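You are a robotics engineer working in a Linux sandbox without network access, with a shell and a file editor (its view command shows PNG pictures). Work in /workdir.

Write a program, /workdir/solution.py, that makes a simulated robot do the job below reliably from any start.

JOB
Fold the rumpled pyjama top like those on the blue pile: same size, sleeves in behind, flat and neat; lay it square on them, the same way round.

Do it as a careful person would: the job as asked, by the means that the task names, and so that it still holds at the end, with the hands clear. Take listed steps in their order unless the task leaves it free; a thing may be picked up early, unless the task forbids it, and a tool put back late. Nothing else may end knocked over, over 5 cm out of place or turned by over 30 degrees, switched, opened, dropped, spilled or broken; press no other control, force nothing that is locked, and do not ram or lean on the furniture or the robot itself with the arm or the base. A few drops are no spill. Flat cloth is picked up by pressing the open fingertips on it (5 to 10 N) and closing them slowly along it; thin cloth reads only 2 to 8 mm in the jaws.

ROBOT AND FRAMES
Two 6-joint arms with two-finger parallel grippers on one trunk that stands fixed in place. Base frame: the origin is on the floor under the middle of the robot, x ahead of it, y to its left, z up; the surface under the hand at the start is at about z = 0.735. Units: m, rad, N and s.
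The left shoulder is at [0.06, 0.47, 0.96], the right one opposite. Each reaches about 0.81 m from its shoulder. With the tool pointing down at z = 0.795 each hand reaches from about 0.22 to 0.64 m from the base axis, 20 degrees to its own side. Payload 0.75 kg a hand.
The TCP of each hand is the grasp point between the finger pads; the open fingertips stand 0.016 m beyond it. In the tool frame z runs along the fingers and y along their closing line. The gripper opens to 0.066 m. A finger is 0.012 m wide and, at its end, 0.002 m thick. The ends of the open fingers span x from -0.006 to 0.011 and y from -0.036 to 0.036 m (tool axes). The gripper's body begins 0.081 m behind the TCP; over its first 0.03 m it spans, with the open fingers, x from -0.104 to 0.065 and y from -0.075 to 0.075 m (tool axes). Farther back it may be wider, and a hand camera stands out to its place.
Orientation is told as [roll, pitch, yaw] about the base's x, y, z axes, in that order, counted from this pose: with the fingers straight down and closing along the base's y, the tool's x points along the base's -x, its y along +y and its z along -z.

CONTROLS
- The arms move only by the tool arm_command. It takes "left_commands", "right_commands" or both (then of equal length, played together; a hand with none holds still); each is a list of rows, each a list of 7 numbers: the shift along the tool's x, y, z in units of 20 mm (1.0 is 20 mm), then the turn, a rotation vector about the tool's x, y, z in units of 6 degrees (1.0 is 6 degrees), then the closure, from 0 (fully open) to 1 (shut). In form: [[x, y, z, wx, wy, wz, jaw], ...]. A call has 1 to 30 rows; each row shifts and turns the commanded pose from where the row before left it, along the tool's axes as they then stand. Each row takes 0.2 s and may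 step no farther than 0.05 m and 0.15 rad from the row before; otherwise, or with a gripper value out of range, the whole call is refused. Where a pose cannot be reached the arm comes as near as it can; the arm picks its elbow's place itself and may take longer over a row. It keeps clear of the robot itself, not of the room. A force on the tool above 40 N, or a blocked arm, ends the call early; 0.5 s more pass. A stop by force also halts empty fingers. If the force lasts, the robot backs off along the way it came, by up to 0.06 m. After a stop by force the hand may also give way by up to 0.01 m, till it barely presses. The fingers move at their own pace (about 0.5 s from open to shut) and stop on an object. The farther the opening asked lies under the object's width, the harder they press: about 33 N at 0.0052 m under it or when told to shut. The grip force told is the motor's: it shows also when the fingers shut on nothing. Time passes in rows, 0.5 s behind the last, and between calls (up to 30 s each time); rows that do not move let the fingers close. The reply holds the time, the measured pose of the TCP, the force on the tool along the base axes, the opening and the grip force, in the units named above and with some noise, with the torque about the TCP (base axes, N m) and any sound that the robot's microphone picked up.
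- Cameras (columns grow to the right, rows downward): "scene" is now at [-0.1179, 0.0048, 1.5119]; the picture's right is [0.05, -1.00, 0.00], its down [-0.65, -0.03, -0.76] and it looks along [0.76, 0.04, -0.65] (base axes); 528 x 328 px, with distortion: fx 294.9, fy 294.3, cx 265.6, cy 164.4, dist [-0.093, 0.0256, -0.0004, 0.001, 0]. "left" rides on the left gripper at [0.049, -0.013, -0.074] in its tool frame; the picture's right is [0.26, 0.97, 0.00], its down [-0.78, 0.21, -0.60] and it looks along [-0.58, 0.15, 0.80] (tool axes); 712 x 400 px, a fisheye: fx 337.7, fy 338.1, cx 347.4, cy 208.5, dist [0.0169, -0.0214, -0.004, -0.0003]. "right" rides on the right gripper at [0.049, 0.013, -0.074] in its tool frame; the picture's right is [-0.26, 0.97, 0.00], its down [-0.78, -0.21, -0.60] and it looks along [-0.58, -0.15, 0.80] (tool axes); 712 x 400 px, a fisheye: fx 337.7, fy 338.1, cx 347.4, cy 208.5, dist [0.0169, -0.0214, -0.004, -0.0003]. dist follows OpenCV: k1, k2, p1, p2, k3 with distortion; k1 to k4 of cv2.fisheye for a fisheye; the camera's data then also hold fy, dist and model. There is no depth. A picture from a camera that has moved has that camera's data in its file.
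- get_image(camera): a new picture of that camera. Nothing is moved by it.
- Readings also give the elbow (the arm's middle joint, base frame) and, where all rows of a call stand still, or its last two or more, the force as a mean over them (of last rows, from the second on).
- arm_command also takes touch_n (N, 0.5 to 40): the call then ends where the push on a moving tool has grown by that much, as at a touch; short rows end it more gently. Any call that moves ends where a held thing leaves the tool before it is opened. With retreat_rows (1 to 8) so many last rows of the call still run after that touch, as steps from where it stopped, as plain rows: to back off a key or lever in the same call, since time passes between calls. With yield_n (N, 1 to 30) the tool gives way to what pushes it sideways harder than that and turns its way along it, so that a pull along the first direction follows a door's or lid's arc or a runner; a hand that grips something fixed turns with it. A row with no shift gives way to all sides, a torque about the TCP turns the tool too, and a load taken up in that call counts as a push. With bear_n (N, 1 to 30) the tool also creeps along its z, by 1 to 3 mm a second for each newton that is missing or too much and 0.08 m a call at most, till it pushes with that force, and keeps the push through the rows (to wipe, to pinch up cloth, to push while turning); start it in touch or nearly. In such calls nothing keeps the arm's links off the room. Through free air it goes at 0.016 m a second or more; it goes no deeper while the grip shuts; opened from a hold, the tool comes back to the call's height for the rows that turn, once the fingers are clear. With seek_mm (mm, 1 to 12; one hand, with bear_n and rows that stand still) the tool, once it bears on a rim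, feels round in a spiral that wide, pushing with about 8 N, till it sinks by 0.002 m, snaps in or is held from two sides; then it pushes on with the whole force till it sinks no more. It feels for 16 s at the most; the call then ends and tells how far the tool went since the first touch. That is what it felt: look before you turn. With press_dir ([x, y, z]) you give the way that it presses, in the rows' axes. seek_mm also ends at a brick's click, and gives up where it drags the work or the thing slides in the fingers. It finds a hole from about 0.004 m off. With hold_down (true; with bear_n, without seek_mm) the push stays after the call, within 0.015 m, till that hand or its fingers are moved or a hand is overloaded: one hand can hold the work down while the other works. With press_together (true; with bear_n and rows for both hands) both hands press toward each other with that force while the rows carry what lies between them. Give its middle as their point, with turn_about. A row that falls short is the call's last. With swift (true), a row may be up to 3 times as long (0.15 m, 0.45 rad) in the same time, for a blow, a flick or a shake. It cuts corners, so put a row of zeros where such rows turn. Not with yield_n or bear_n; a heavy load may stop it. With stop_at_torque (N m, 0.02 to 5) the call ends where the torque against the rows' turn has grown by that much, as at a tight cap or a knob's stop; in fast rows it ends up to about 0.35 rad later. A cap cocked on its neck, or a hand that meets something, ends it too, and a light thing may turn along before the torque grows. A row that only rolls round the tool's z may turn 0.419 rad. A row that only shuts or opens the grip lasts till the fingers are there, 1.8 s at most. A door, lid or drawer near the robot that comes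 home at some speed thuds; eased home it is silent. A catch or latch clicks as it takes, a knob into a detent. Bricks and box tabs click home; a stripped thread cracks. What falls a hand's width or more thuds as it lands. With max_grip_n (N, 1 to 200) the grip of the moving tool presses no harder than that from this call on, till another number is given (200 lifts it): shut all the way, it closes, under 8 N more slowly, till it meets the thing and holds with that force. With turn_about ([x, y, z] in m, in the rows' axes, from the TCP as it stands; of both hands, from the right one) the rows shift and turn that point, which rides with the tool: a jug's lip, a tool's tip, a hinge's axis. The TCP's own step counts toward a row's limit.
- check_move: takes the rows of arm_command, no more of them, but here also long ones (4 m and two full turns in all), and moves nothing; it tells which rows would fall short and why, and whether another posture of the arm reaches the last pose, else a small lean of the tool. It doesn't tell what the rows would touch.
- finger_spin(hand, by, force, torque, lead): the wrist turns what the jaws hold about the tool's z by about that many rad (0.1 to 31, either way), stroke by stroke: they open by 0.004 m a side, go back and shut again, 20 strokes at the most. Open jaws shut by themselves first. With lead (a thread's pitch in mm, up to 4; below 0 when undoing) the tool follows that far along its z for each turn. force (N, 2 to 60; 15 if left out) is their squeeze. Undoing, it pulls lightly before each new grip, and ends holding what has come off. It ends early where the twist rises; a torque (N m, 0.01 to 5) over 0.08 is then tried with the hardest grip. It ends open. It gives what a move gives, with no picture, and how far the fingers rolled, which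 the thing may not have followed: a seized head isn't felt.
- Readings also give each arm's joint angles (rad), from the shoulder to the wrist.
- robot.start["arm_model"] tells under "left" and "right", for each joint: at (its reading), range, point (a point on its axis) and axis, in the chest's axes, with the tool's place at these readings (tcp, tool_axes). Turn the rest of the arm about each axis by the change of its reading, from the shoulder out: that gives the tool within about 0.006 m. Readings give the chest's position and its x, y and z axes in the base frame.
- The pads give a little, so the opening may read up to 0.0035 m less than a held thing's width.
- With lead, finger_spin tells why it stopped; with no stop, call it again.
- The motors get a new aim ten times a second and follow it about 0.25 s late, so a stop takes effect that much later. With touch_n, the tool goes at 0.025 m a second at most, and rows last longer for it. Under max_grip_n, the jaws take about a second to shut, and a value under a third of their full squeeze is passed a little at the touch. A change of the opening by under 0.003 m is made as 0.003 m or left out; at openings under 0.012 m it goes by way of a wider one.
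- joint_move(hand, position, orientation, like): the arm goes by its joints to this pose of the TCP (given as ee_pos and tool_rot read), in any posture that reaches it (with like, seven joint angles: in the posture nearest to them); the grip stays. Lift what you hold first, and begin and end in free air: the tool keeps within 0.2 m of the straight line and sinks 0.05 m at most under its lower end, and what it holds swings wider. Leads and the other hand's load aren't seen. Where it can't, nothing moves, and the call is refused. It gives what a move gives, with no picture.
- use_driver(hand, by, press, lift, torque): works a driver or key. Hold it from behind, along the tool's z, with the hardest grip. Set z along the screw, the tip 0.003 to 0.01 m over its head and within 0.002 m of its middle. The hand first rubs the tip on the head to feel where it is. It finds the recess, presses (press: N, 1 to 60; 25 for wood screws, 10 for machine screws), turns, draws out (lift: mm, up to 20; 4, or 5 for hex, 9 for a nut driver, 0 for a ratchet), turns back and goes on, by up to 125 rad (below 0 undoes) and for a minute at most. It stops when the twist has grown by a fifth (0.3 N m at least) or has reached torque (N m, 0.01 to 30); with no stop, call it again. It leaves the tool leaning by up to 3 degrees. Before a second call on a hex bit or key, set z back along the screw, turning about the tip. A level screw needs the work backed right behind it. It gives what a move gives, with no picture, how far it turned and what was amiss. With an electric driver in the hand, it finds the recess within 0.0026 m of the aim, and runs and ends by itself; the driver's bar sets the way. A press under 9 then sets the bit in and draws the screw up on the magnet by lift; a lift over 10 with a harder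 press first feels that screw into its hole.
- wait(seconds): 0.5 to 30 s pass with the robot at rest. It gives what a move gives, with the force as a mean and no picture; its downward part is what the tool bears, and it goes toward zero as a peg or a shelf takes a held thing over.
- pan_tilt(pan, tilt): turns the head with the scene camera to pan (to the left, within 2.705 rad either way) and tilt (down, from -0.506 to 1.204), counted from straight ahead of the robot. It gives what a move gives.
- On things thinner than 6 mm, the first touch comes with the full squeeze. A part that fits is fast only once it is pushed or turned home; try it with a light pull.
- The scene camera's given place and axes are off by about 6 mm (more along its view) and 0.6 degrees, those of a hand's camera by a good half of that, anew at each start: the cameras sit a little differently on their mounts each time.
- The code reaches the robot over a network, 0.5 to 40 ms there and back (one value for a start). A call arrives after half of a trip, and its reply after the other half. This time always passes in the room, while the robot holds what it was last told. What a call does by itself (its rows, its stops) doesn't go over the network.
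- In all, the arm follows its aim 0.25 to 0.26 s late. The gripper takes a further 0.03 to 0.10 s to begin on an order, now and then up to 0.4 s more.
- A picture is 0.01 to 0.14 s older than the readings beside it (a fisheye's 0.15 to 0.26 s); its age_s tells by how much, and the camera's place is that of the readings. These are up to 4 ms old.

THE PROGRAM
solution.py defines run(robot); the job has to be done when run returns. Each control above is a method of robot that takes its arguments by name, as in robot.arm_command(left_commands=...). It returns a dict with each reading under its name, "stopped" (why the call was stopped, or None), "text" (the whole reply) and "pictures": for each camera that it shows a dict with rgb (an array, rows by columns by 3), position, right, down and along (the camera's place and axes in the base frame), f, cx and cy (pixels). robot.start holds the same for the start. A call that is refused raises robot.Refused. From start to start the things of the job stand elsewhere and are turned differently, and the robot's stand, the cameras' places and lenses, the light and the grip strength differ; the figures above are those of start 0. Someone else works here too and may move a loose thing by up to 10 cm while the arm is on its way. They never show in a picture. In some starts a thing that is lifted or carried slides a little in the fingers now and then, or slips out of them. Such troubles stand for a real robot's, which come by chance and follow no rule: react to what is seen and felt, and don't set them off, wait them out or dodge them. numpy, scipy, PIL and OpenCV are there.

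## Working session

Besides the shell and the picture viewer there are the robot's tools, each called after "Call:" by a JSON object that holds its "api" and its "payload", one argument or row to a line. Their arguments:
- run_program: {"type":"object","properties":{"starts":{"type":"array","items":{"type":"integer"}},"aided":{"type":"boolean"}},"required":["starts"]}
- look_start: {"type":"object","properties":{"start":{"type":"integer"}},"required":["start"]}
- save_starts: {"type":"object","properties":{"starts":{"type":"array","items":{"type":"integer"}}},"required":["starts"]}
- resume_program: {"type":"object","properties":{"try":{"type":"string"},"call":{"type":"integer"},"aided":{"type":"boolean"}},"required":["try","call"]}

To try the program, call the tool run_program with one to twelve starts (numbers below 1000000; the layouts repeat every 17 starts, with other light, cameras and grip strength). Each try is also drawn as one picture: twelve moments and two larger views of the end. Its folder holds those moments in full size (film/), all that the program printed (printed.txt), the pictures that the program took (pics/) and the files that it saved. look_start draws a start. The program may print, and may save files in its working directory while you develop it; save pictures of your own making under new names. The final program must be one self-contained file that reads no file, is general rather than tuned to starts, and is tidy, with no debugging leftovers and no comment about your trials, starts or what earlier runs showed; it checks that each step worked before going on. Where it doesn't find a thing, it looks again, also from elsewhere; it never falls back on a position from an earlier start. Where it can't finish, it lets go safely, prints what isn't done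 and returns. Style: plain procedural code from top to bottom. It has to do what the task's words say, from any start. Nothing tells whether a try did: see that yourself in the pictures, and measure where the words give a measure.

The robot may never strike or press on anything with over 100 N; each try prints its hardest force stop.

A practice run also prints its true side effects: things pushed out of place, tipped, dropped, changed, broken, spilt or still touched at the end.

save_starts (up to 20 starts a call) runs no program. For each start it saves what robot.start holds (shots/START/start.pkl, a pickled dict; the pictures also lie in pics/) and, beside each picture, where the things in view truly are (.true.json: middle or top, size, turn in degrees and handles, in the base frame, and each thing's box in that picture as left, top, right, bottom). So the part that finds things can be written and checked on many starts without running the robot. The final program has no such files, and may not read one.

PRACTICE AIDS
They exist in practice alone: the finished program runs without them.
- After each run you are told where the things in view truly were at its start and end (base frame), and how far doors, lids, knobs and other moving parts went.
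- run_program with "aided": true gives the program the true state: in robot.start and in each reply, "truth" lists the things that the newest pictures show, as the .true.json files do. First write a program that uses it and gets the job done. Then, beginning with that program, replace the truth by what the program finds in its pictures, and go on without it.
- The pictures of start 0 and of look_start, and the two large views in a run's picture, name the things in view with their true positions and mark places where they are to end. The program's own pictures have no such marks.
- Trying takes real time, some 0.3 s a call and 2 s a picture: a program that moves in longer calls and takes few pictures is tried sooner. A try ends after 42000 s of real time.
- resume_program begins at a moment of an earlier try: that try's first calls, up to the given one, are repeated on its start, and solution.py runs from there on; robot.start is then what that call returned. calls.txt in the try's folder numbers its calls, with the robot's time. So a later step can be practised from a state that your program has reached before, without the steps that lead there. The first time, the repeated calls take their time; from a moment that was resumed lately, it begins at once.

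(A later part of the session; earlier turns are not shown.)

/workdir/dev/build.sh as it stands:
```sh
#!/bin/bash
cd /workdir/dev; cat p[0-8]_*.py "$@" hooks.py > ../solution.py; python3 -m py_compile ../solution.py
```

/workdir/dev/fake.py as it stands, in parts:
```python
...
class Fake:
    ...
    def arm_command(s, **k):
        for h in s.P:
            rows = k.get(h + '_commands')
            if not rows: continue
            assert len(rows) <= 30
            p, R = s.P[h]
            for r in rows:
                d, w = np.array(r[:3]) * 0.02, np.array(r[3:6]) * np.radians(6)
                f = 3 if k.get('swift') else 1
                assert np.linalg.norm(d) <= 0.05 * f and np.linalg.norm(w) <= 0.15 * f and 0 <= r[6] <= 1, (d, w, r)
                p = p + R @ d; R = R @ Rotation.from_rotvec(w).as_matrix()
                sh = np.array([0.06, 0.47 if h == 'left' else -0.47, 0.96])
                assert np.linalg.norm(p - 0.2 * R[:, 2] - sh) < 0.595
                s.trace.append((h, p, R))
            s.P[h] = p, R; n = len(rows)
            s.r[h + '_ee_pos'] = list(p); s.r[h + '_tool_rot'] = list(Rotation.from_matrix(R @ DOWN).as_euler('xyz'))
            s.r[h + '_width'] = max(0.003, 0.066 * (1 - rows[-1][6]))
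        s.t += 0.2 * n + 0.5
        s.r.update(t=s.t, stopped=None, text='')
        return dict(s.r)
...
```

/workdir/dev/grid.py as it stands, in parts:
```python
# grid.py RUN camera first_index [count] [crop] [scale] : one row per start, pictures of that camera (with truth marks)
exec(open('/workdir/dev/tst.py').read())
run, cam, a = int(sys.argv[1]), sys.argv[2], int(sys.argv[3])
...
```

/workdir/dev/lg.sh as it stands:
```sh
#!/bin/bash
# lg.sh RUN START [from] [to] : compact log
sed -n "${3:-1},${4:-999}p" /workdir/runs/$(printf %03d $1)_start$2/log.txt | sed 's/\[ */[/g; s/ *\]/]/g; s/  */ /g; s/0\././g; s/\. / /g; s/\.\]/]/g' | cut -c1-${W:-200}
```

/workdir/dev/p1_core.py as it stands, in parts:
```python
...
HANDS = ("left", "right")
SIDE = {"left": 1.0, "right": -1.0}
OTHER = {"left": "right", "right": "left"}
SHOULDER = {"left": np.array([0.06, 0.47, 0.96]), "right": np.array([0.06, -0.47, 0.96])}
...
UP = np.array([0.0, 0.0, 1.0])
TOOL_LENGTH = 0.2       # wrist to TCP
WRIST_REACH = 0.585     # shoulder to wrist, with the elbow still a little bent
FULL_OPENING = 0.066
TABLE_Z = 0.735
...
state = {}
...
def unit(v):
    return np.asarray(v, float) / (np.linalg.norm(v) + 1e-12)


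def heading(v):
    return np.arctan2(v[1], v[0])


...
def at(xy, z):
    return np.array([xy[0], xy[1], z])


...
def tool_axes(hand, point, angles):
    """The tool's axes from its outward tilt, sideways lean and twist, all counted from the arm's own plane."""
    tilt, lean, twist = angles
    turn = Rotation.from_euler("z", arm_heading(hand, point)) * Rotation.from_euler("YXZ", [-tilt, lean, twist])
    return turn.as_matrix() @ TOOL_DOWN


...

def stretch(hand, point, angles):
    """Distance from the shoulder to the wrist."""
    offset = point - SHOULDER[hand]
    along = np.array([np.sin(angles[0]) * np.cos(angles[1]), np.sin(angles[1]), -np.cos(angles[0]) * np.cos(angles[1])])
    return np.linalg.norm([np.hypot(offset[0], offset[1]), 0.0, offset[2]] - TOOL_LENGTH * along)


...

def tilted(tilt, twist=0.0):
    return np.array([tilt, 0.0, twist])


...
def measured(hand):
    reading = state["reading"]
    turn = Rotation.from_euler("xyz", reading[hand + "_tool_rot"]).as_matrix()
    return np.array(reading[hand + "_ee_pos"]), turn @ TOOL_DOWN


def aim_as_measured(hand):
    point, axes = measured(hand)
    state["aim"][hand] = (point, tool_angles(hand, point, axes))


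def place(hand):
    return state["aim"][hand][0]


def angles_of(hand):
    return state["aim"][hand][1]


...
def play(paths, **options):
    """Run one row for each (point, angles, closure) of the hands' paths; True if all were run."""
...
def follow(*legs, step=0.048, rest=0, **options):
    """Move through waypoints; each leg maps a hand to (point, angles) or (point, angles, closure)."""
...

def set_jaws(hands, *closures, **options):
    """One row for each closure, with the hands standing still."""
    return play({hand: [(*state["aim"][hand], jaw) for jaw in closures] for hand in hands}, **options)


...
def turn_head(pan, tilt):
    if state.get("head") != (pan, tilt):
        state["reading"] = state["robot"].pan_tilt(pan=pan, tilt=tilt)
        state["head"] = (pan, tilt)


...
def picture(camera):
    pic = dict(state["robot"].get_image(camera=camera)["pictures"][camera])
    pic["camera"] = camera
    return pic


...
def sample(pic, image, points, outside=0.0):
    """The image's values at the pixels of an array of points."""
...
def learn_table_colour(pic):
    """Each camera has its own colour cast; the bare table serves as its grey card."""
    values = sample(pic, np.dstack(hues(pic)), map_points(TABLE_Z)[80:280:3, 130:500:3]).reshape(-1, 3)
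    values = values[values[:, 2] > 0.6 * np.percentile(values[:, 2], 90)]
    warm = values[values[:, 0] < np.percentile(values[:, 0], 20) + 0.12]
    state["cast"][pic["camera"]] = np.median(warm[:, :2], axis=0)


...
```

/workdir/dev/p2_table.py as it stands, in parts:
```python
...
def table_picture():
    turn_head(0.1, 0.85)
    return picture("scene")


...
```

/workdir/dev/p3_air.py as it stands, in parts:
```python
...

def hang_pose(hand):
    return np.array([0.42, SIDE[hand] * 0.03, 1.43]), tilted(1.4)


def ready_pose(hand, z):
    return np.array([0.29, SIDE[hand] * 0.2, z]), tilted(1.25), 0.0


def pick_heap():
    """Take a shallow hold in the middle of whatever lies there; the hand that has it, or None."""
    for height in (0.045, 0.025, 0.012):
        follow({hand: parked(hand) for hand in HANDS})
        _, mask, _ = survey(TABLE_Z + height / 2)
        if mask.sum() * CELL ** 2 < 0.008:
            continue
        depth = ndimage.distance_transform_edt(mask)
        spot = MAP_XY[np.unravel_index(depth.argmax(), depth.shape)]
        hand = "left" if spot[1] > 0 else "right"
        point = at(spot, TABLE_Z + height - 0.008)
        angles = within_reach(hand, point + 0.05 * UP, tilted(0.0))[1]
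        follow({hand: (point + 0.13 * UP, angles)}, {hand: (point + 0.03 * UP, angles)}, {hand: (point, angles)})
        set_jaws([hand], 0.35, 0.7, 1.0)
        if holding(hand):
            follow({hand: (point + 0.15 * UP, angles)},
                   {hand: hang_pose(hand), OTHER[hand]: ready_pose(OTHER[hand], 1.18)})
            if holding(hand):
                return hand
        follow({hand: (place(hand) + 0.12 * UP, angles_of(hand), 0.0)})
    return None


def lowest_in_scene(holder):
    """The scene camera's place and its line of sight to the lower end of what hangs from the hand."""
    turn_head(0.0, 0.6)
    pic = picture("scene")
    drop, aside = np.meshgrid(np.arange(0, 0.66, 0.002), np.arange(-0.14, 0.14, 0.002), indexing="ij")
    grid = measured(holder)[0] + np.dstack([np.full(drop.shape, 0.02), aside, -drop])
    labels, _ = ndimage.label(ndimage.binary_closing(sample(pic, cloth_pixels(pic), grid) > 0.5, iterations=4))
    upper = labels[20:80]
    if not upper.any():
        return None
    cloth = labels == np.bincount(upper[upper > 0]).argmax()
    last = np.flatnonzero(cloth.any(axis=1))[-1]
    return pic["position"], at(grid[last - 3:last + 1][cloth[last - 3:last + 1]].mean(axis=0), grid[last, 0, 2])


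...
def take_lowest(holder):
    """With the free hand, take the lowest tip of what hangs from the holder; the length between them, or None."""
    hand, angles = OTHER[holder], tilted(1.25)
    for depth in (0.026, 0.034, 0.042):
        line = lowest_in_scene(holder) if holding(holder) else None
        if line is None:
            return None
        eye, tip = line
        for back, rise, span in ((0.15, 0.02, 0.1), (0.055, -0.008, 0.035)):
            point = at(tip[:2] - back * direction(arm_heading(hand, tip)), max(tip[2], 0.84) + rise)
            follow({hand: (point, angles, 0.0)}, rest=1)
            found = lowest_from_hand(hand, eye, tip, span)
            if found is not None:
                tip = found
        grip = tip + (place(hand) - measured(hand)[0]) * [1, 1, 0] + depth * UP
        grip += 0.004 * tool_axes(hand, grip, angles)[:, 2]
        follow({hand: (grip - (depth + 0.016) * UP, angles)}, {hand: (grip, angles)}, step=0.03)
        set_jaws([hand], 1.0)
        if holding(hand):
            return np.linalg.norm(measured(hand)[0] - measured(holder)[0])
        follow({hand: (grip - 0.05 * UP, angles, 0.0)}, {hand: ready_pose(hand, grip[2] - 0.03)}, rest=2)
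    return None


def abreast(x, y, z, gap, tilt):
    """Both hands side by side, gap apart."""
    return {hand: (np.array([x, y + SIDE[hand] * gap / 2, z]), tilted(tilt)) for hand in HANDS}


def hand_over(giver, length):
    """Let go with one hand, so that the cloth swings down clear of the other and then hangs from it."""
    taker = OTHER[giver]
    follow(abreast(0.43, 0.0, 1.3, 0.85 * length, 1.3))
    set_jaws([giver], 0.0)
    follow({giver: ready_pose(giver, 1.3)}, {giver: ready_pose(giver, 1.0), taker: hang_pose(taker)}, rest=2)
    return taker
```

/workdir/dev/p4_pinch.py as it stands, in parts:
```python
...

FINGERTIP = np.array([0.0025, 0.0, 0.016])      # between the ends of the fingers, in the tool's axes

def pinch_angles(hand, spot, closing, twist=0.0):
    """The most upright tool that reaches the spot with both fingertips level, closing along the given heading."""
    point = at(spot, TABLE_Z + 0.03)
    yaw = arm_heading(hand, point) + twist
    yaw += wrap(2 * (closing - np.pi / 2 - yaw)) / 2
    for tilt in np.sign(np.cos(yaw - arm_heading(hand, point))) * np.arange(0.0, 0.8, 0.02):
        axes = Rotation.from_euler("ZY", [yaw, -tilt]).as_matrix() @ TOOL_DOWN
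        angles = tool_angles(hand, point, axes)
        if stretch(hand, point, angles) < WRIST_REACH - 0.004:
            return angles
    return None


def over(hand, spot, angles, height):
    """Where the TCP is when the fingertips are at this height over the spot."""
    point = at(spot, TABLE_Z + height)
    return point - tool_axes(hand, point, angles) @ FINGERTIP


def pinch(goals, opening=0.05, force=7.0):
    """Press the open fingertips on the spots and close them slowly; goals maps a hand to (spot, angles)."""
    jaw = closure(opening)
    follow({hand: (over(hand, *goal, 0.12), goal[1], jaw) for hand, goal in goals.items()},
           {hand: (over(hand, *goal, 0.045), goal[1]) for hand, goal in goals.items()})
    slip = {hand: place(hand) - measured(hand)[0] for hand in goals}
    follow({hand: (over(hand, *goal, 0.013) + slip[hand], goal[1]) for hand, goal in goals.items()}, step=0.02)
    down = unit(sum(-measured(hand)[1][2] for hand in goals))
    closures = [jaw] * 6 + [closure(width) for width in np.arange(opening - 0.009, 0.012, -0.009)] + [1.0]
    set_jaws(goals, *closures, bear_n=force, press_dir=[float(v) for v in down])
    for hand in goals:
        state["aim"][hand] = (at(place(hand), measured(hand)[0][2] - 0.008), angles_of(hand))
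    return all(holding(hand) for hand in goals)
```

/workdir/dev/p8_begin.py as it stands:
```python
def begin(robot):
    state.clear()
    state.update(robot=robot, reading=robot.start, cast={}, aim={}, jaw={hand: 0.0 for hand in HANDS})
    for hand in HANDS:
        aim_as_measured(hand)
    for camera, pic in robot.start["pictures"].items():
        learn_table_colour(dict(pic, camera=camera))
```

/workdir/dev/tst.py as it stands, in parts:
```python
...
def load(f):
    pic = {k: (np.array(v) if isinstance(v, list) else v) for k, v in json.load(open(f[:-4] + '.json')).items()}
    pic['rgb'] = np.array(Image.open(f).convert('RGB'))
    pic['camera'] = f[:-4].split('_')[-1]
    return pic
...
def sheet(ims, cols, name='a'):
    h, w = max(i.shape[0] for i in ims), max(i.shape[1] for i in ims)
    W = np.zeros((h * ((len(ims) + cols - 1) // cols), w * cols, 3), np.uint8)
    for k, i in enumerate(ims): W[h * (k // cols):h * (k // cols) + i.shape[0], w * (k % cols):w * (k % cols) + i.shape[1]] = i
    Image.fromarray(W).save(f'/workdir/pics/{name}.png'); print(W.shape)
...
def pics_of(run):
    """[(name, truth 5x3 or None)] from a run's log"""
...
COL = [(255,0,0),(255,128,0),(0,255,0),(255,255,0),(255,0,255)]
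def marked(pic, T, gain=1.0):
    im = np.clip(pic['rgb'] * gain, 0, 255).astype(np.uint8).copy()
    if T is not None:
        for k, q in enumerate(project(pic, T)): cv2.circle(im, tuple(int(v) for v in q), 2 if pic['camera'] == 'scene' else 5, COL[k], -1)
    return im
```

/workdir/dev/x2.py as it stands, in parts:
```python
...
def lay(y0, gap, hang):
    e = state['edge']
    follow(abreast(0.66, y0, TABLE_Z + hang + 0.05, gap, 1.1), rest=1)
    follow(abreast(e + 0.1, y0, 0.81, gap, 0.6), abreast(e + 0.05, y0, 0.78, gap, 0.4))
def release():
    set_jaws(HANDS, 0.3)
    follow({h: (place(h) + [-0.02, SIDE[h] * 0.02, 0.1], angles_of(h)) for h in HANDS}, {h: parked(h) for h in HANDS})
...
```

View /workdir/pics/a.png

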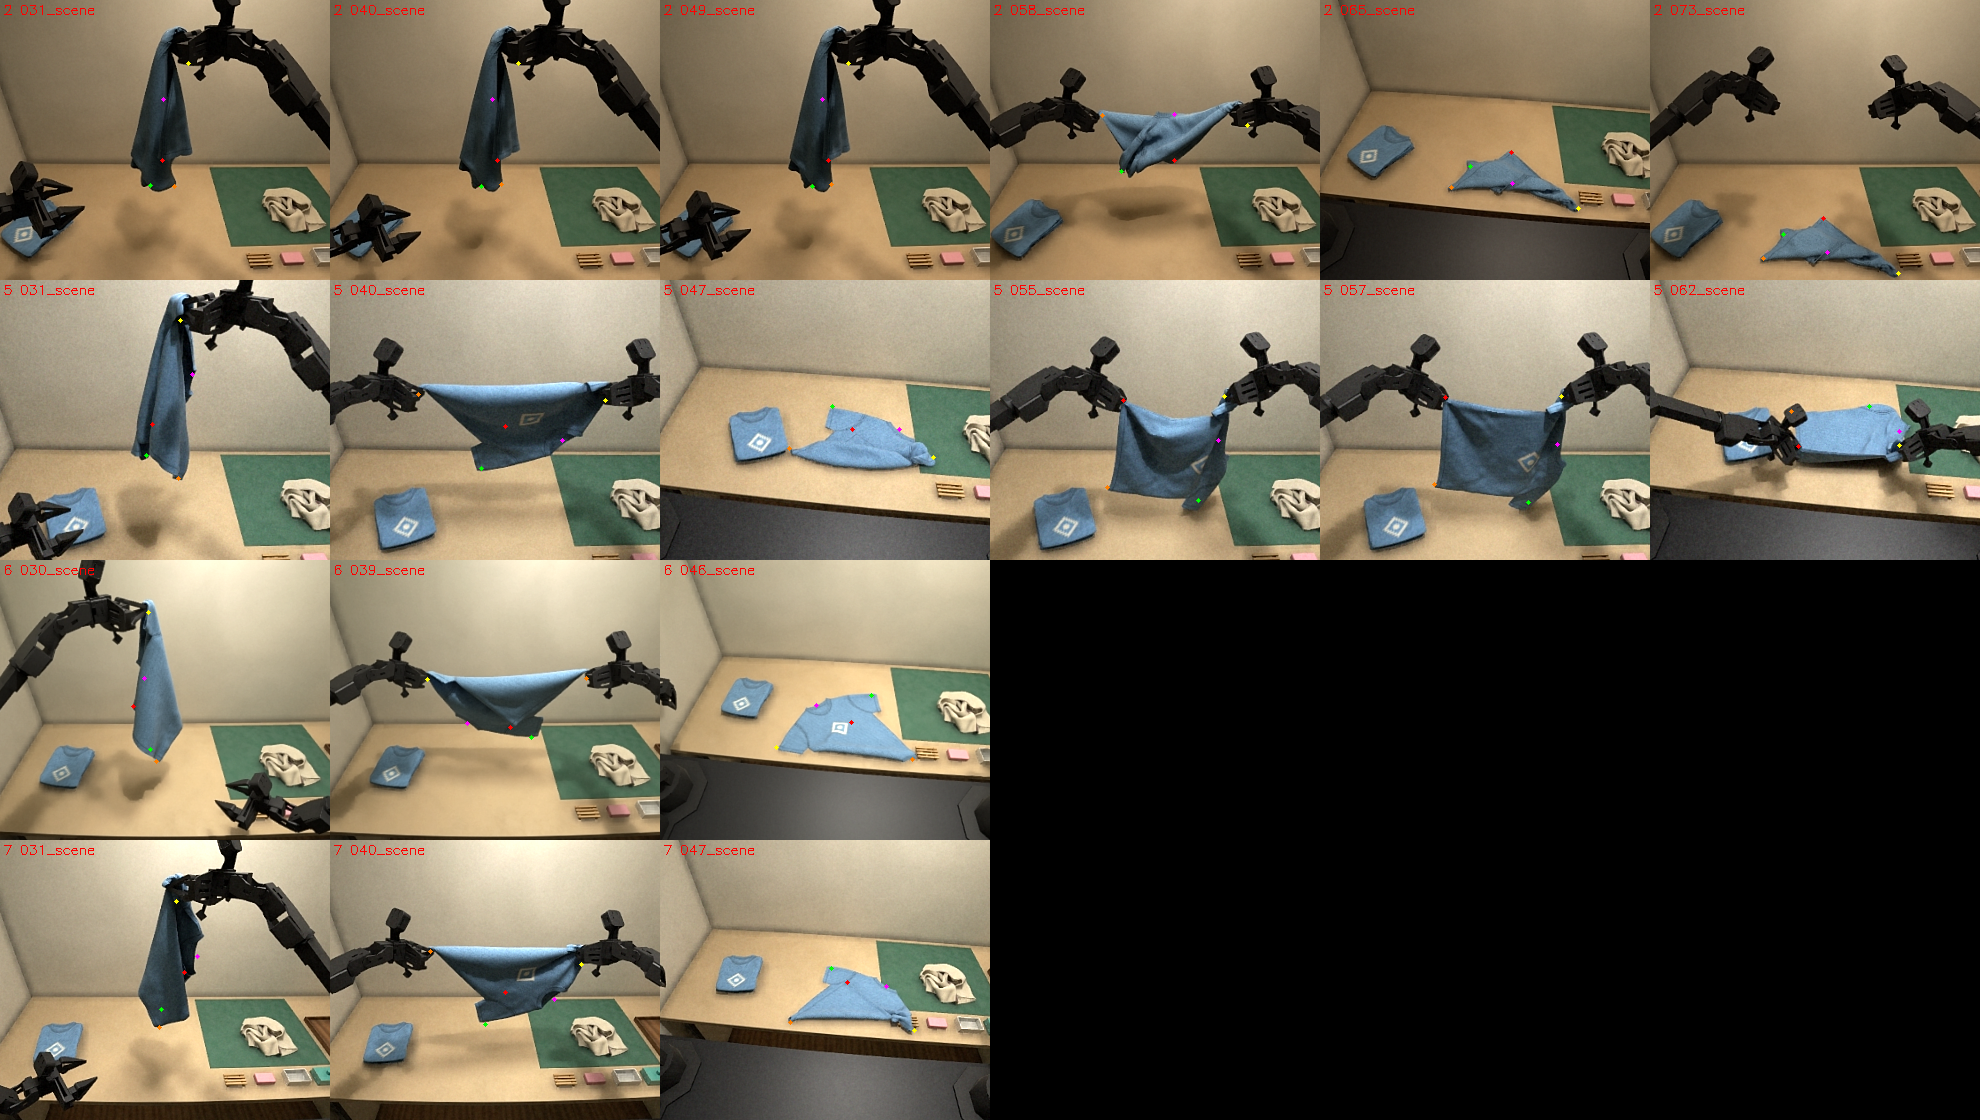

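```bash
cd /workdir/dev; sed -i 's#s/0\\././g; ##; s#s/\\. / /g; ##' lg.sh; grep -h '!!' ../runs/011_*/log.txt | cut -c1-40,150-330; for s in 0 4; do ./lg.sh 11 $s | grep -v "pic \[" | sed -n 8,32p | cut -c1-130; done; python3 grid.py 11 hand 2 6 150,0,560,400 0.65 0,4,2,7
```

```text
  27.6   591   #17 13  l[0.289 0.2   1.0 !! the left upper arm leant on something, up to 4 N
  37.8   705   #25 13  l[0.29  0.201 1.01.2 q4=0.0 !! left hand out of reach, approached as far as the arm can: row 10 (row 10: the arm can't take that pose from this posture; short by 0.041 m and 0.0 rad)
  77.8  1239   #57 22  l[0.342 0.153 0.84=-0.0 !! stopped in row 22 (right hand): the force on the tool passed its limit at 43 N (the readings are from after the stop) (hand on the other arm); the commanded pose is now th
  81.5  1258   #59 11  l[0.354 0.141 0.74=-0.0 !! stopped in row 6 (right hand): the force on the tool passed its limit at 40 N (the readings are from after the stop) (hand on the other arm); the commanded pose is now the
  31.4   638   #17 13  l[0.289 0.199 1.00.0 !! the left upper arm leant on something, up to 6 N
  50.9   966   #36 11  l[0.41  0.171 0.80 q4=0.2 !! right hand out of reach, approached as far as the arm can: row 7 (row 7: the arm can't take that pose from this posture; short by 0.029 m and 0.035 rad)
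  80.7  1274   #50 13  l[0.373 0.082 0.8-0.2 !! right hand out of reach, approached as far as the arm can: row 10 (row 10: the arm can't take that pose from this posture; short by 0.033 m and 0.052 rad)
  13.9   196   #6 17  l[0.279 0.29  1.139 q4=-0.0 !! the left upper arm leant on something, up to 33 N stopped in row 15 (left hand): the arm was blocked; the commanded pose is now the measured one
  16.8   250   #9 6  l[0.325 0.217 1.05  row 4 (row 4: the arm can't take that pose from this posture; short by 0.038 m and 0.052 rad)
  17.6   264   #11 5  l[0.325 0.216 1.04: row 1 (row 1: the arm can't take that pose from this posture; short by 0.037 m and 0.052 rad)
  26.2   474   #17 13  l[0.288 0.203 1.0q4=0.0 !! left hand out of reach, approached as far as the arm can: row 10 (row 10: the arm can't take that pose from this posture; short by 0.042 m and 0.0 rad)
 16.6 289 #9 3 r[0.347 -0.133 1.179] e[-3. -4. -0] F[-7. -6. -3] w65.9 q4=0.0
 16.6 291 < lowest_from_hand (right, [-0.114 0. 1.521], [0.447 -0.015 1.159], 0.100) -> [0.491 -0.017 1.146]
 17.9 337 #11 4 r[0.45 -0.058 1.139] e[-4. -2. 1] F[-10. -8. -3] w65.9 q4=0.0
 17.9 338 < lowest_from_hand (right, [-0.114 0. 1.521], [0.491 -0.017 1.146], 0.035) -> [0.496 -0.017 1.151]
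 19.6 387 #13 5 r[0.499 -0.015 1.174] e[-3. -3. -1] F[-9. -10. -6] w65.9 q4=0.0
 21.3 440 #14 1 r[0.501 -0.016 1.175] e[-2. -4. 0] F[-9. -11. 0] w1.0 q4=-0.0
 21.3 440 < take_lowest (left) -> 0.253
 22.6 487 #15 4 l[0.434 0.1 1.291] e[4. -8. -9] F[10. -12. 8] w10.6 q4=0.0 r[0.434 -0.102 1.287] e[4. 6. -13] F[3. 4. -3] w1.0 q4=
 23.8 517 #16 1 l[0.434 0.102 1.291] e[4. -5. -9] F[10. -11. 10] w65.9 q4=0.0
 27.6 591 #17 13 l[0.289 0.2 1.008] e[-1. -0. 8] F[1. 1. 8] w65.9 q4=0.0 r[0.421 -0.034 1.432] e[1. -4. 2] F[-0. -4. -1] w1.0 q4=0
 27.6 593 < lowest_in_scene (right) -> ([-0.114 0. 1.521], [0.441 -0.002 0.988])
 29.0 618 #19 4 l[0.346 0.118 1.011] e[-1. 3. 2] F[-7. 8. -1] w65.9 q4=0.0
 29.0 619 < lowest_from_hand (left, [-0.114 0. 1.521], [0.441 -0.002 0.988], 0.100) -> [0.418 -0.002 1.001]
 30.3 635 #21 3 l[0.384 0.047 0.996] e[-1. 5. 2] F[-6. 10. 2] w65.9 q4=-0.0
 30.3 636 < lowest_from_hand (left, [-0.114 0. 1.521], [0.418 -0.002 1.001], 0.035) -> [0.421 -0.002 0.997]
 31.9 653 #23 5 l[0.426 -0.007 0.999] e[2. 2. -22] F[-1. 3. -8] w65.9 q4=-0.0
 33.0 666 #24 1 l[0.425 -0.008 1] e[1. 1. -21] F[2. -2. -6] w0.0 q4=-0.0
 35.6 694 #25 10 l[0.289 0.198 0.99] e[-1. -2. -1] F[8. -9. -6] w65.9 q4=0.0
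 35.6 695 < lowest_in_scene (right) -> ([-0.114 0. 1.521], [0.44 -0.003 0.989])
 37.0 709 #27 4 l[0.345 0.118 1.009] e[-1. 4. 1] F[-7. 10. -0] w65.9 q4=0.0
 37.0 710 < lowest_from_hand (left, [-0.114 0. 1.521], [0.44 -0.003 0.989], 0.100) -> [0.425 -0.003 1.002]
 38.1 732 #29 3 l[0.388 0.045 0.997] e[-3. 4. 3] F[-7. 10. -1] w65.9 q4=0.0
 38.1 733 < lowest_from_hand (left, [-0.114 0. 1.521], [0.425 -0.003 1.002], 0.035) -> [0.422 -0.003 0.997]
 39.8 762 #31 5 l[0.426 -0.009 1.007] e[-1. 2. -22] F[-2. 1. -8] w65.9 q4=0.0
 40.9 780 #32 1 l[0.425 -0.01 1.008] e[-2. 1. -22] F[-1. 1. -3] w0.0 q4=-0.0
 17.6 266 #9 4 r[0.35 -0.117 1.212] e[-3. -5. 3] F[-7. -8. -9] w66.0 q4=0.0
 17.6 268 < lowest_from_hand (right, [-0.114 -0. 1.521], [0.448 0.004 1.189], 0.100) -> [0.462 0.004 1.153]
 19.2 311 #11 4 r[0.422 -0.042 1.148] e[-5. -4. 4] F[-8. -11. -4] w66.0 q4=-0.0
 19.2 313 < lowest_from_hand (right, [-0.114 -0. 1.521], [0.462 0.004 1.153], 0.035) -> [0.463 0.004 1.149]
 20.8 354 #13 5 r[0.466 0.008 1.175] e[-4. -2. 2] F[-10. -15. -8] w66.0 q4=0.0
 22.5 399 #14 1 r[0.466 0.007 1.177] e[-4. -3. 4] F[-12. -13. -2] w1.2 q4=-0.0
 22.5 399 < take_lowest (left) -> 0.241
 23.9 436 #15 4 l[0.435 0.095 1.293] e[5. -8. -7] F[10. -10. 7] w5.8 q4=0.0 r[0.433 -0.097 1.286] e[3. 6. -14] F[2. 2. -6] w1.2 q4
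 25.6 482 #16 1 l[0.435 0.096 1.292] e[5. -6. -8] F[-4. 6. -7] w66.0 q4=-0.0
 28.9 553 #17 13 l[0.29 0.2 1.006] e[0. 0. 6] F[0. 1. 7] w66.0 q4=-0.0 r[0.418 -0.034 1.432] e[-2. -4. 2] F[-9. -11. -14] w1.2 q4=
 28.9 555 < lowest_in_scene (right) -> ([-0.114 -0. 1.521], [0.438 0.015 1.02])
 30.4 592 #19 3 l[0.339 0.133 1.042] e[-3. 2. 2] F[-7. 7. -2] w66.0 q4=0.0
 30.4 594 < lowest_from_hand (left, [-0.114 -0. 1.521], [0.438 0.015 1.02], 0.100) -> [0.418 0.014 0.997]
 31.8 628 #21 4 l[0.383 0.061 0.991] e[-1. 3. 2] F[-7. 9. 1] w66.0 q4=0.0
 31.8 630 < lowest_from_hand (left, [-0.114 -0. 1.521], [0.418 0.014 0.997], 0.035) -> [0.416 0.014 0.986]
 33.3 666 #23 5 l[0.419 0.01 0.991] e[-0. 2. -20] F[0. 2. -8] w66.0 q4=0.0
 34.6 681 #24 1 l[0.42 0.01 0.992] e[0. 1. -19] F[-1. -1. -7] w0.0 q4=0.0
 36.9 705 #25 9 l[0.288 0.2 0.98] e[-2. -1. -1] F[7. -9. -7] w65.6 q4=0.0
 36.9 706 < lowest_in_scene (right) -> ([-0.114 -0. 1.521], [0.437 0.006 1.018])
 38.3 730 #27 4 l[0.341 0.126 1.039] e[-2. 4. 1] F[-6. 8. -2] w65.6 q4=0.0
 38.3 731 < lowest_from_hand (left, [-0.114 -0. 1.521], [0.437 0.006 1.018], 0.100) -> [0.428 0.005 0.997]
 39.6 753 #29 4 l[0.392 0.054 0.991] e[-2. 5. 2] F[-7. 7. 3] w65.6 q4=0.0
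 39.6 755 < lowest_from_hand (left, [-0.114 -0. 1.521], [0.428 0.005 0.997], 0.035) -> [0.425 0.005 0.987]
 41.2 788 #31 5 l[0.431 -0.001 1] e[2. 2. -20] F[1. 0. -8] w65.6 q4=-0.0
 42.4 810 #32 1 l[0.431 -0.001 1] e[2. 2. -21] F[0. 2. -9] w0.0 q4=0.0
(1040, 1596, 3)
```

View /workdir/pics/a.png

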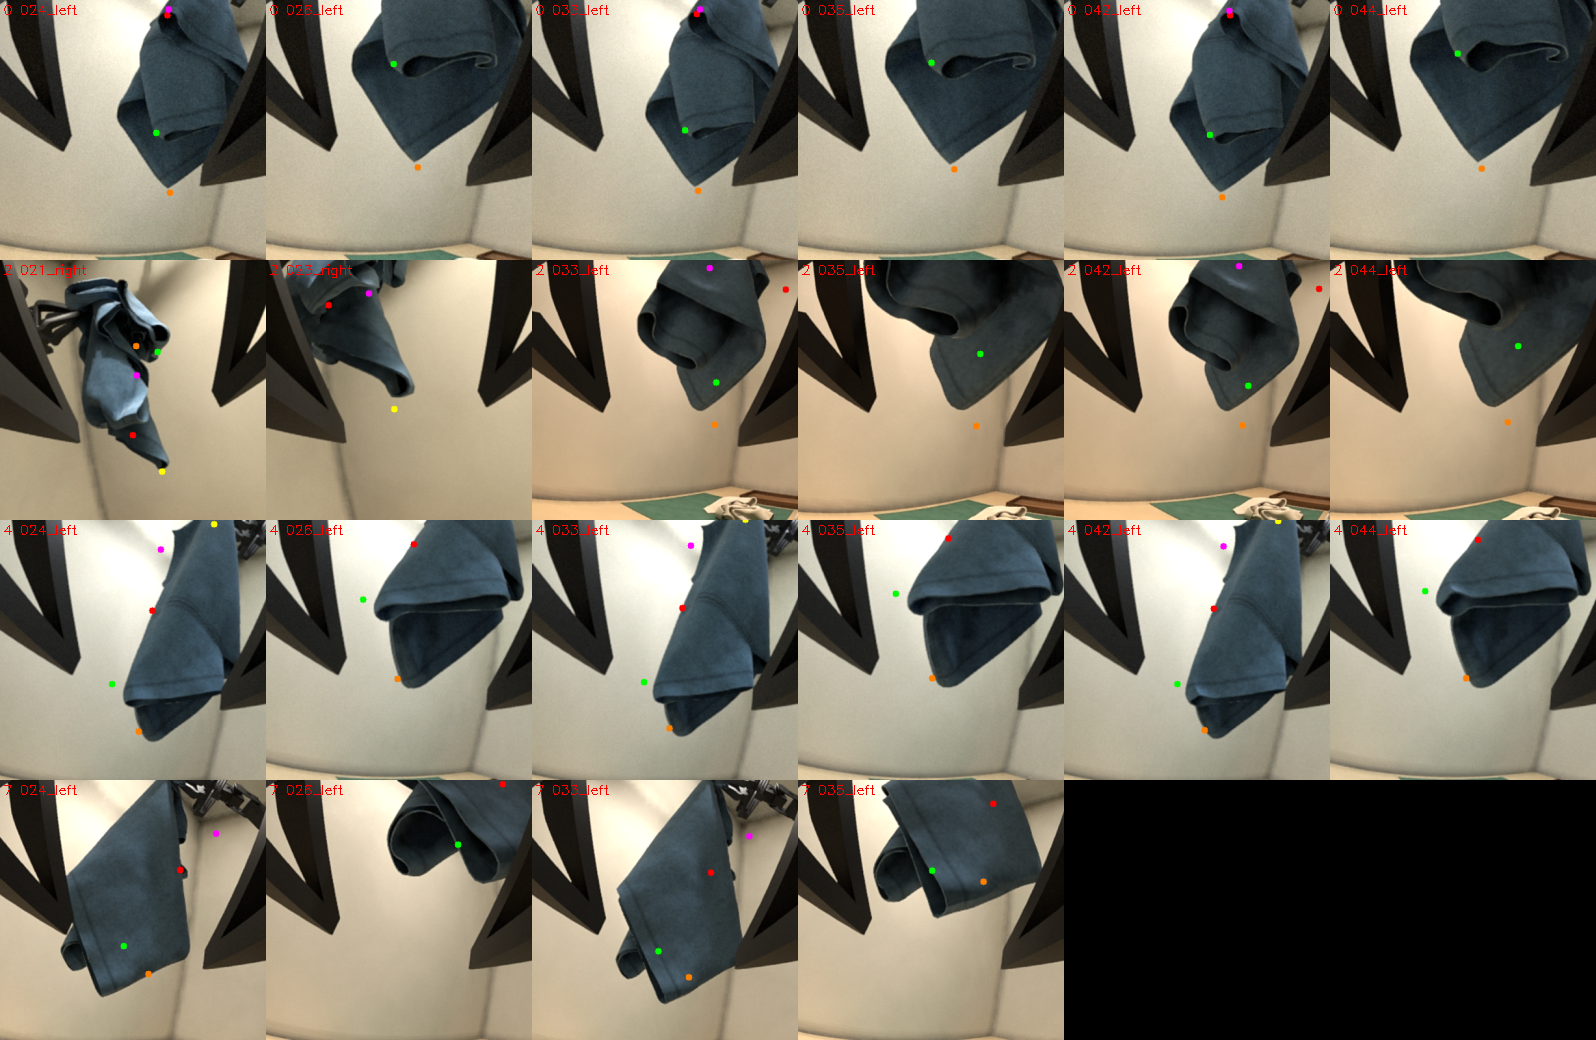

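```bash
cd /workdir/dev; cat >> tst.py <<'E'
def top_view(pic, T=None, z=0.74, x=(0.2, 0.8), y=(-0.4, 0.3), cell=0.00125):
    g = np.stack(np.meshgrid(np.arange(x[1], x[0], -cell), np.arange(y[1], y[0], -cell), [z], indexing='ij'), -1)[:, :, 0]
    im = sample(pic, pic['rgb'], g); im = np.clip(im * min(2.2, 200 / np.percentile(im, 85)), 0, 255).astype(np.uint8)
    if T is not None:
        for k, q in enumerate(T): cv2.circle(im, (int((y[1] - q[1]) / cell), int((x[1] - q[0]) / cell)), 3, COL[k], -1)
    return im
E
cat > /tmp/h.py <<'E'
exec(open('/workdir/dev/tst.py').read())
ims=[]
for s,n in [(5,'047'),(5,'065'),(6,'046'),(7,'047'),(2,'065')]:
    run=f'/workdir/runs/011_start{s}'
    T=dict(pics_of(run))[n+'_scene']
    ims.append(top_view(load(f'{run}/pics/{n}_scene.png'),T))
ims.append(marked(load('/workdir/runs/011_start5/pics/057_scene.png'),None)[60:300,180:430].repeat(2,0).repeat(2,1))
sheet(ims,3)
E
python3 /tmp/h.py
```

```text
(962, 1680, 3)
```

View /workdir/pics/a.png

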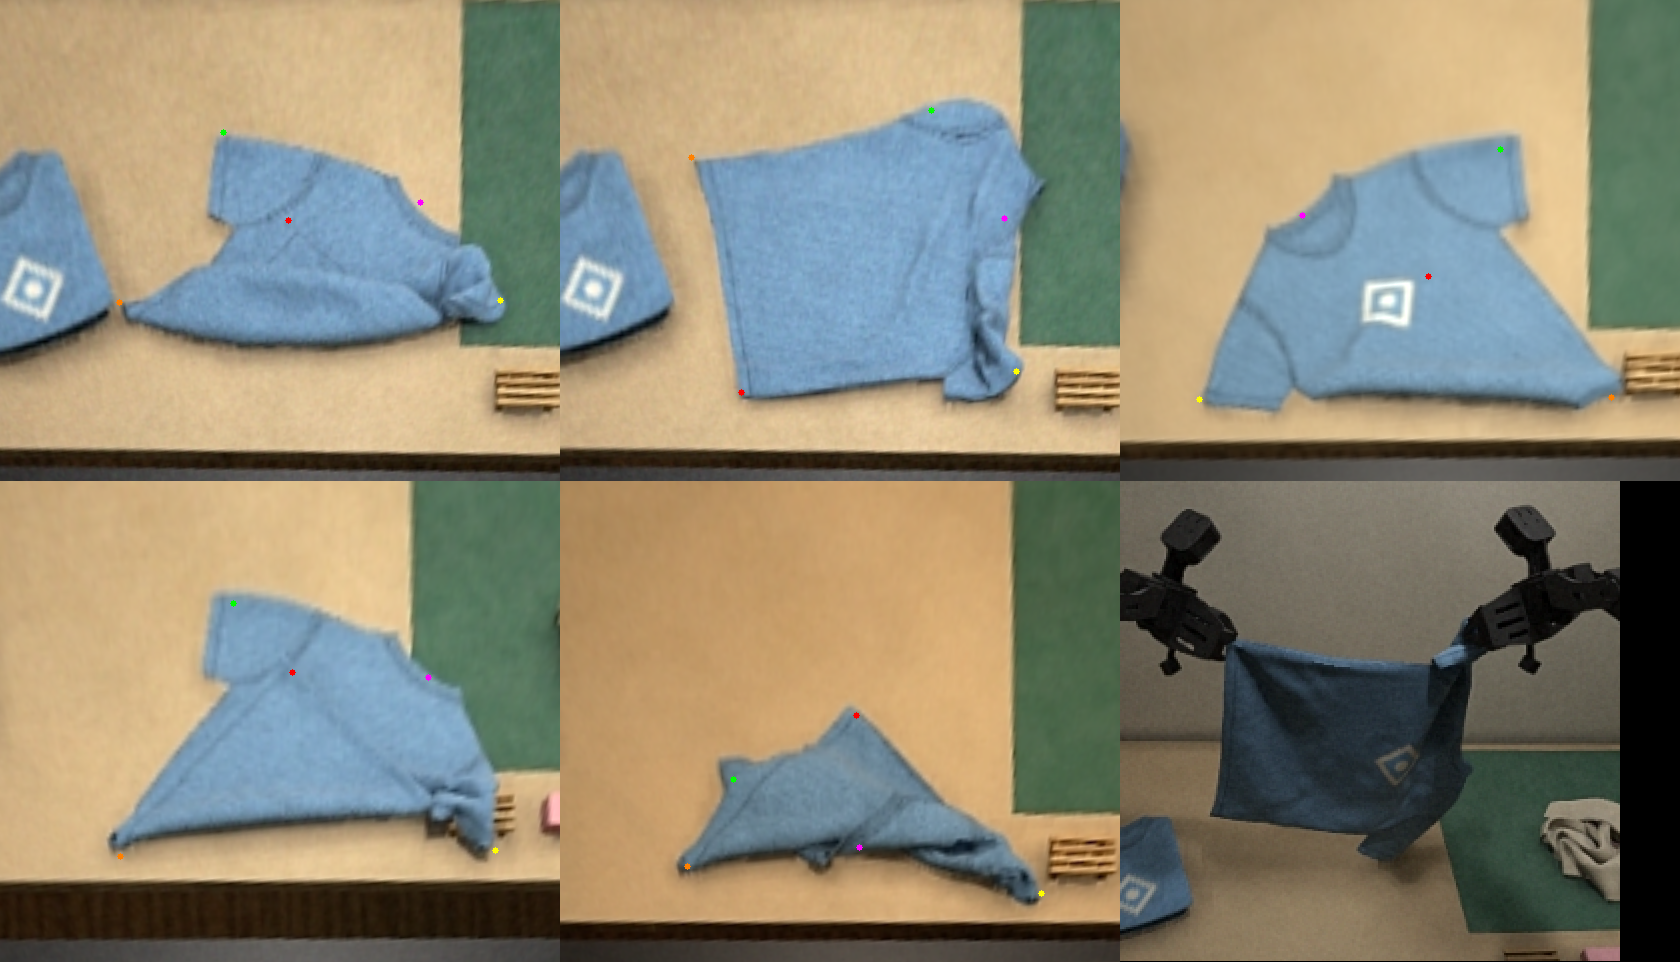

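```bash
cd /workdir/dev
python3 - <<'E'
s=open('p1_core.py').read()
a=s.index('def stretch(hand')
b=s.index('def tilted(')
new='''def posture(hand, point, tilt, lean):
    """Distance from the shoulder to the wrist, and how far the wrist bends down from the forearm."""
    offset = point - SHOULDER[hand]
    out = np.hypot(np.hypot(offset[0], offset[1]) - TOOL_LENGTH * np.sin(tilt) * np.cos(lean), TOOL_LENGTH * np.sin(lean))
    rise = offset[2] + TOOL_LENGTH * np.cos(tilt) * np.cos(lean)
    stretch = np.hypot(out, rise)
    forearm = np.arctan2(rise, out) - np.arccos(np.minimum(stretch / ARM_LENGTH, 1.0))
    return stretch, forearm + np.pi / 2 - tilt


def within_reach(hand, point, angles):
    """The nearest pose in which neither the elbow nor the wrist comes close to straight."""
    offset = point - SHOULDER[hand]
    point = SHOULDER[hand] + offset * min(1.0, TCP_REACH / np.linalg.norm(offset))
    tilts = np.arange(-0.9, 2.3, 0.002)
    for lean in np.linspace(angles[1], 0.0, 41):
        stretch, bend = posture(hand, point, tilts, lean)
        fine = tilts[(stretch <= WRIST_REACH) & (bend >= 0.25) & (bend <= 2.1)]
        if len(fine):
            break
    return point, np.array([np.clip(angles[0], fine[0], fine[-1]), lean, angles[2]])


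'''
s=s[:a]+new+s[b:]
s=s.replace("""WRIST_REACH = 0.585     # shoulder to wrist, with the elbow still a little bent
""","""ARM_LENGTH = 0.606      # shoulder to wrist
WRIST_REACH = 0.588     # the same with the elbow still a little bent
TCP_REACH = 0.765
""")
s=s.replace('''def set_jaws(''','''def settle(targets, tolerance=0.005):
    """Make up for the joints' friction: move on by what each hand is still short of its target."""
    short = {hand: point - measured(hand)[0] for hand, point in targets.items()}
    if max(np.linalg.norm(way) for way in short.values()) > tolerance:
        follow({hand: (place(hand) + way, angles_of(hand)) for hand, way in short.items()})


def set_jaws(''')
open('p1_core.py','w').write(s)
s=open('p4_pinch.py').read()
s=s.replace("if stretch(hand, point, angles) < WRIST_REACH - 0.004:","if posture(hand, point, *angles[:2])[0] < WRIST_REACH - 0.004:")
open('p4_pinch.py','w').write(s)
s=open('p3_air.py').read()
s=s.replace('''def hang_pose(hand):
    return np.array([0.42, SIDE[hand] * 0.03, 1.43]), tilted(1.4)
''','''def hang_pose(hand, z):
    return np.array([0.42, SIDE[hand] * 0.1, z]), tilted(1.4)
''')
s=s.replace("np.array([0.29, SIDE[hand] * 0.2, z]), tilted(1.25), 0.0","np.array([0.38, SIDE[hand] * 0.16, z]), tilted(1.1), 0.0")
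s=s.replace("{hand: hang_pose(hand), OTHER[hand]: ready_pose(OTHER[hand], 1.18)}","{hand: hang_pose(hand, 1.4), OTHER[hand]: ready_pose(OTHER[hand], 1.12)}")
s=s.replace("turn_head(0.0, 0.6)","turn_head(0.0, 0.52)")
s=s.replace("""        grip = tip + (place(hand) - measured(hand)[0]) * [1, 1, 0] + depth * UP
        grip += 0.004 * tool_axes(hand, grip, angles)[:, 2]
        follow({hand: (grip - (depth + 0.016) * UP, angles)}, {hand: (grip, angles)}, step=0.03)
""","""        grip = tip + depth * UP + 0.004 * measured(hand)[1][:, 2]
        aim = grip + (place(hand) - measured(hand)[0]) * [1, 1, 0]
        follow({hand: (aim - (depth + 0.016) * UP, angles)}, {hand: (aim, angles)}, step=0.03)
        settle({hand: grip})
""")
s=s.replace("""{giver: ready_pose(giver, 1.0), taker: hang_pose(taker)}""","""{giver: ready_pose(giver, 1.08), taker: hang_pose(taker, 1.51)}""")
s=s.replace("follow({giver: ready_pose(giver, 1.3)}, ","follow({giver: (place(giver) + [-0.04, SIDE[giver] * 0.08, 0.0], angles_of(giver))},\n           ")
open('p3_air.py','w').write(s)
s=open('fake.py').read()
s=s.replace("                s.trace.append((h, p, R))","""                w = p - 0.2 * R[:, 2] - sh; d = np.linalg.norm(w); el = np.arcsin(w[2] / d); al = np.arccos(d / 0.606)
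                u = w[:2] / np.linalg.norm(w[:2])
                elbow = sh + 0.306 * np.append(u * np.cos(el + al), np.sin(el + al))
                fore = (w + sh - elbow) / np.linalg.norm(w + sh - elbow)
                s.trace.append((h, s.t, *p, abs(elbow[1]), np.arccos(fore @ R[:, 2])))""")
s+='''    def report(s):
        print('t', s.t, 'worst elbow', max(s.trace, key=lambda r: r[5]), '\\nleast bend', min(s.trace, key=lambda r: r[6]))
'''
open('fake.py','w').write(s)
E
cat > /tmp/t.py <<'E'
exec(open('/workdir/dev/tst.py').read()); exec(open('/workdir/dev/fake.py').read()); exec(open('/workdir/dev/x2.py').read())
import time
np.set_printoptions(legacy='1.25')
r=Fake(0); begin(r)
t=time.time()
h=pick_heap(); print(h, r.t, state['aim']); r.report()
follow({OTHER[h]:(np.array([.42,0.1,1.15]),tilted(1.25),1.0)}); print(state['aim'])
hand_over(h,0.25); r.report();print(state['aim'])
follow({h:(np.array([.34,0.02,1.08]),tilted(1.25),1.0)}); print(state['aim'][h])
follow({h:(np.array([.44,-0.11,1.08]),tilted(1.25),1.0)}); print(state['aim'][h])
state['edge']=0.25
follow(abreast(0.5,-.06,1.22,.47,1.2)); lay(-.06,.47,.3); release(); r.report(); print(time.time()-t)
E
python3 /tmp/t.py; cat ../runs/011_start5/calls.txt | tail -5
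```

```text
left 12.0 {'left': (array([0.42, 0.1 , 1.4 ]), array([1.4, 0. , 0. ])), 'right': (array([ 0.38, -0.16,  1.12]), array([1.1, 0. , 0. ]))}
t 12.0 worst elbow ('right', 8.3, 0.3162258168686143, -0.3148801590333651, 1.0790023108441094, 0.5420032324977148, 0.8178067617046779) 
least bend ('right', 8.3, 0.37999999999999995, -0.16000000000000003, 1.12, 0.4920963497973107, 0.2933524611039193)
{'left': (array([0.42, 0.1 , 1.4 ]), array([1.4, 0. , 0. ])), 'right': (array([0.42, 0.1 , 1.15]), array([1.25, 0.  , 0.  ]))}
t 18.799999999999997 worst elbow ('right', 8.3, 0.3162258168686143, -0.3148801590333651, 1.0790023108441094, 0.5420032324977148, 0.8178067617046779) 
least bend ('left', 16.099999999999998, 0.38, 0.16000000000000003, 1.0800000000000003, 0.48348684153786015, 0.24081088796015845)
{'left': (array([0.38, 0.16, 1.08]), array([1.046, 0.   , 0.   ])), 'right': (array([ 0.42, -0.1 ,  1.51]), array([1.878, 0.   , 0.   ]))}
(array([0.34, 0.02, 1.08]), array([1.058, 0.   , 0.   ]))
(array([ 0.44, -0.11,  1.08]), array([1.21, 0.  , 0.  ]))
t 31.5 worst elbow ('right', 8.3, 0.3162258168686143, -0.3148801590333651, 1.0790023108441094, 0.5420032324977148, 0.8178067617046779) 
least bend ('left', 18.799999999999997, 0.36, 0.08999999999999994, 1.0800000000000003, 0.45460825387015397, 0.24050765850930114)
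0.6402769088745117
51 81.9 s pan_tilt
52 81.9 s get_image
53 83.0 s arm_command
54 86.4 s arm_command
55 86.4 s get_image
```

```bash
cd /workdir/dev; cat > xr.py <<'E'


def resume(robot, src=None, jaws=(0.0, 0.0)):
    state.clear()
    try:
        state.update(_pickle.load(open(f'/workdir/runs/{src}/state.pkl', 'rb')))
    except Exception as e:
        print('no state', e)
        state.update(cast={}, edge=0.25)
    state.update(robot=robot, reading=robot.start, aim={}, jaw=dict(zip(HANDS, jaws)))
    state.pop('head', None)
    for hand in HANDS:
        aim_as_measured(hand)
    if not state['cast']:
        for c in ('scene',) + HANDS: learn_table_colour(picture(c))
def corners():
    table_picture()
    return np.array(state['truth']['own_corners'])[:, :2]
def away(hands=HANDS):
    follow({h: (place(h) + 0.1 * UP, angles_of(h)) for h in hands}, {h: (np.array([0.36, SIDE[h] * 0.36, 1.02]), tilted(0.2), 0.0) for h in hands})
def carry(goals, height):
    """fingertips to the spots at that height, keeping the tool's yaw"""
    leg = {}
    for h, spot in goals.items():
        closing = heading(tool_axes(h, *state['aim'][h])[:, 1])
        ang = pinch_angles(h, spot, closing, angles_of(h)[2])
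        if ang is None: ang = angles_of(h)
        leg[h] = (over(h, spot, ang, height), ang)
    return leg
E
python3 - <<'E'
s=open('p4_pinch.py').read()
s=s.replace("""    set_jaws(goals, *closures, bear_n=force, press_dir=[float(v) for v in down])
""","""    paths = {hand: [(place(hand) + measured(hand)[1][:, 0] * WIGGLE * ((len(closures) - row) % 2 == 0 and row > 4), angles_of(hand), value)
                    for row, value in enumerate(closures)] for hand in goals}
    play(paths, bear_n=force, press_dir=[float(v) for v in down])
""").replace("FINGERTIP = ","WIGGLE = 0.0012\nFINGERTIP = ",1)
open('p4_pinch.py','w').write(s)
E
cat > x3.py <<'E'


TRACE = ['pinch']
def run(robot):
    resume(robot, '011_start5')
    C = corners()
    v = unit(C[1] - C[0]); u = np.array([v[1], -v[0]])
    S = {'left': C[0] + 0.02 * u + 0.01 * v, 'right': C[0] + 0.21 * u + 0.01 * v}
    pinch({h: (s, pinch_angles(h, s, heading(v))) for h, s in S.items()}, opening=0.036)
    follow(carry({h: s + 0.015 * v for h, s in S.items()}, 0.04))
    for c in ('scene',) + HANDS: picture(c)
    follow(carry({h: s + 0.05 * v for h, s in S.items()}, 0.05), carry({h: s + 0.085 * v for h, s in S.items()}, 0.03), carry({h: s + 0.09 * v for h, s in S.items()}, 0.008), step=0.025)
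    for c in ('scene',) + HANDS: picture(c)
    set_jaws(HANDS, 0.5)
    follow({h: (place(h) + 0.07 * UP + at(0.02 * v, 0), angles_of(h)) for h in HANDS})
    for c in HANDS: picture(c)
    away()
    corners()
E
./build.sh xr.py x3.py
```

```text
(no output)
```

Call:
{"api": "resume_program", "payload": {
  "try": "011_start5",
  "call": 55,
  "aided": true
}}

```text
start 5: the program ran to its end; ended at 103 s after 19 calls; force stops 1, the hardest at 40 N; side effects: none; picture: runs/012_start5/film.png
truly, at the start (base frame, m): rumpled pyjama top middle [0.477, 0.055, 0.757], its own corners (two of the hem, then the upper outer ends) [[0.44, 0.014, 0.738], [0.478, 0.062, 0.737], [0.531, 0.012, 0.736], [0.39, 0.143, 0.737]], the middle of its top edge [0.505, 0.106, 0.737], 22% lying open; folded pyjama top middle [0.475, 0.272, 0.766], turned -67.0 degrees; folded pyjama top middle [0.482, 0.28, 0.745], turned -70.0 degrees; slatted drainer middle [0.32, -0.355, 0.744], turned 0.0 degrees
truly, at the end (base frame, m): rumpled pyjama top middle [0.481, -0.108, 0.742], its own corners (two of the hem, then the upper outer ends) [[0.4, 0.093, 0.747], [0.586, 0.141, 0.737], [0.66, -0.161, 0.736], [0.31, -0.248, 0.744]], the middle of its top edge [0.516, -0.26, 0.758], 73% lying open; slatted drainer middle [0.32, -0.355, 0.744], turned 0.0 degrees; folded pyjama top middle [0.475, 0.272, 0.766], turned -67.0 degrees; pink soap middle [0.32, -0.47, 0.747], turned 0.0 degrees; folded pyjama top middle [0.482, 0.28, 0.745], turned -70.0 degrees; soap dish middle [0.32, -0.595, 0.75], turned 0.0 degrees; soap lid middle [0.32, -0.72, 0.759], turned 0.0 degrees
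```

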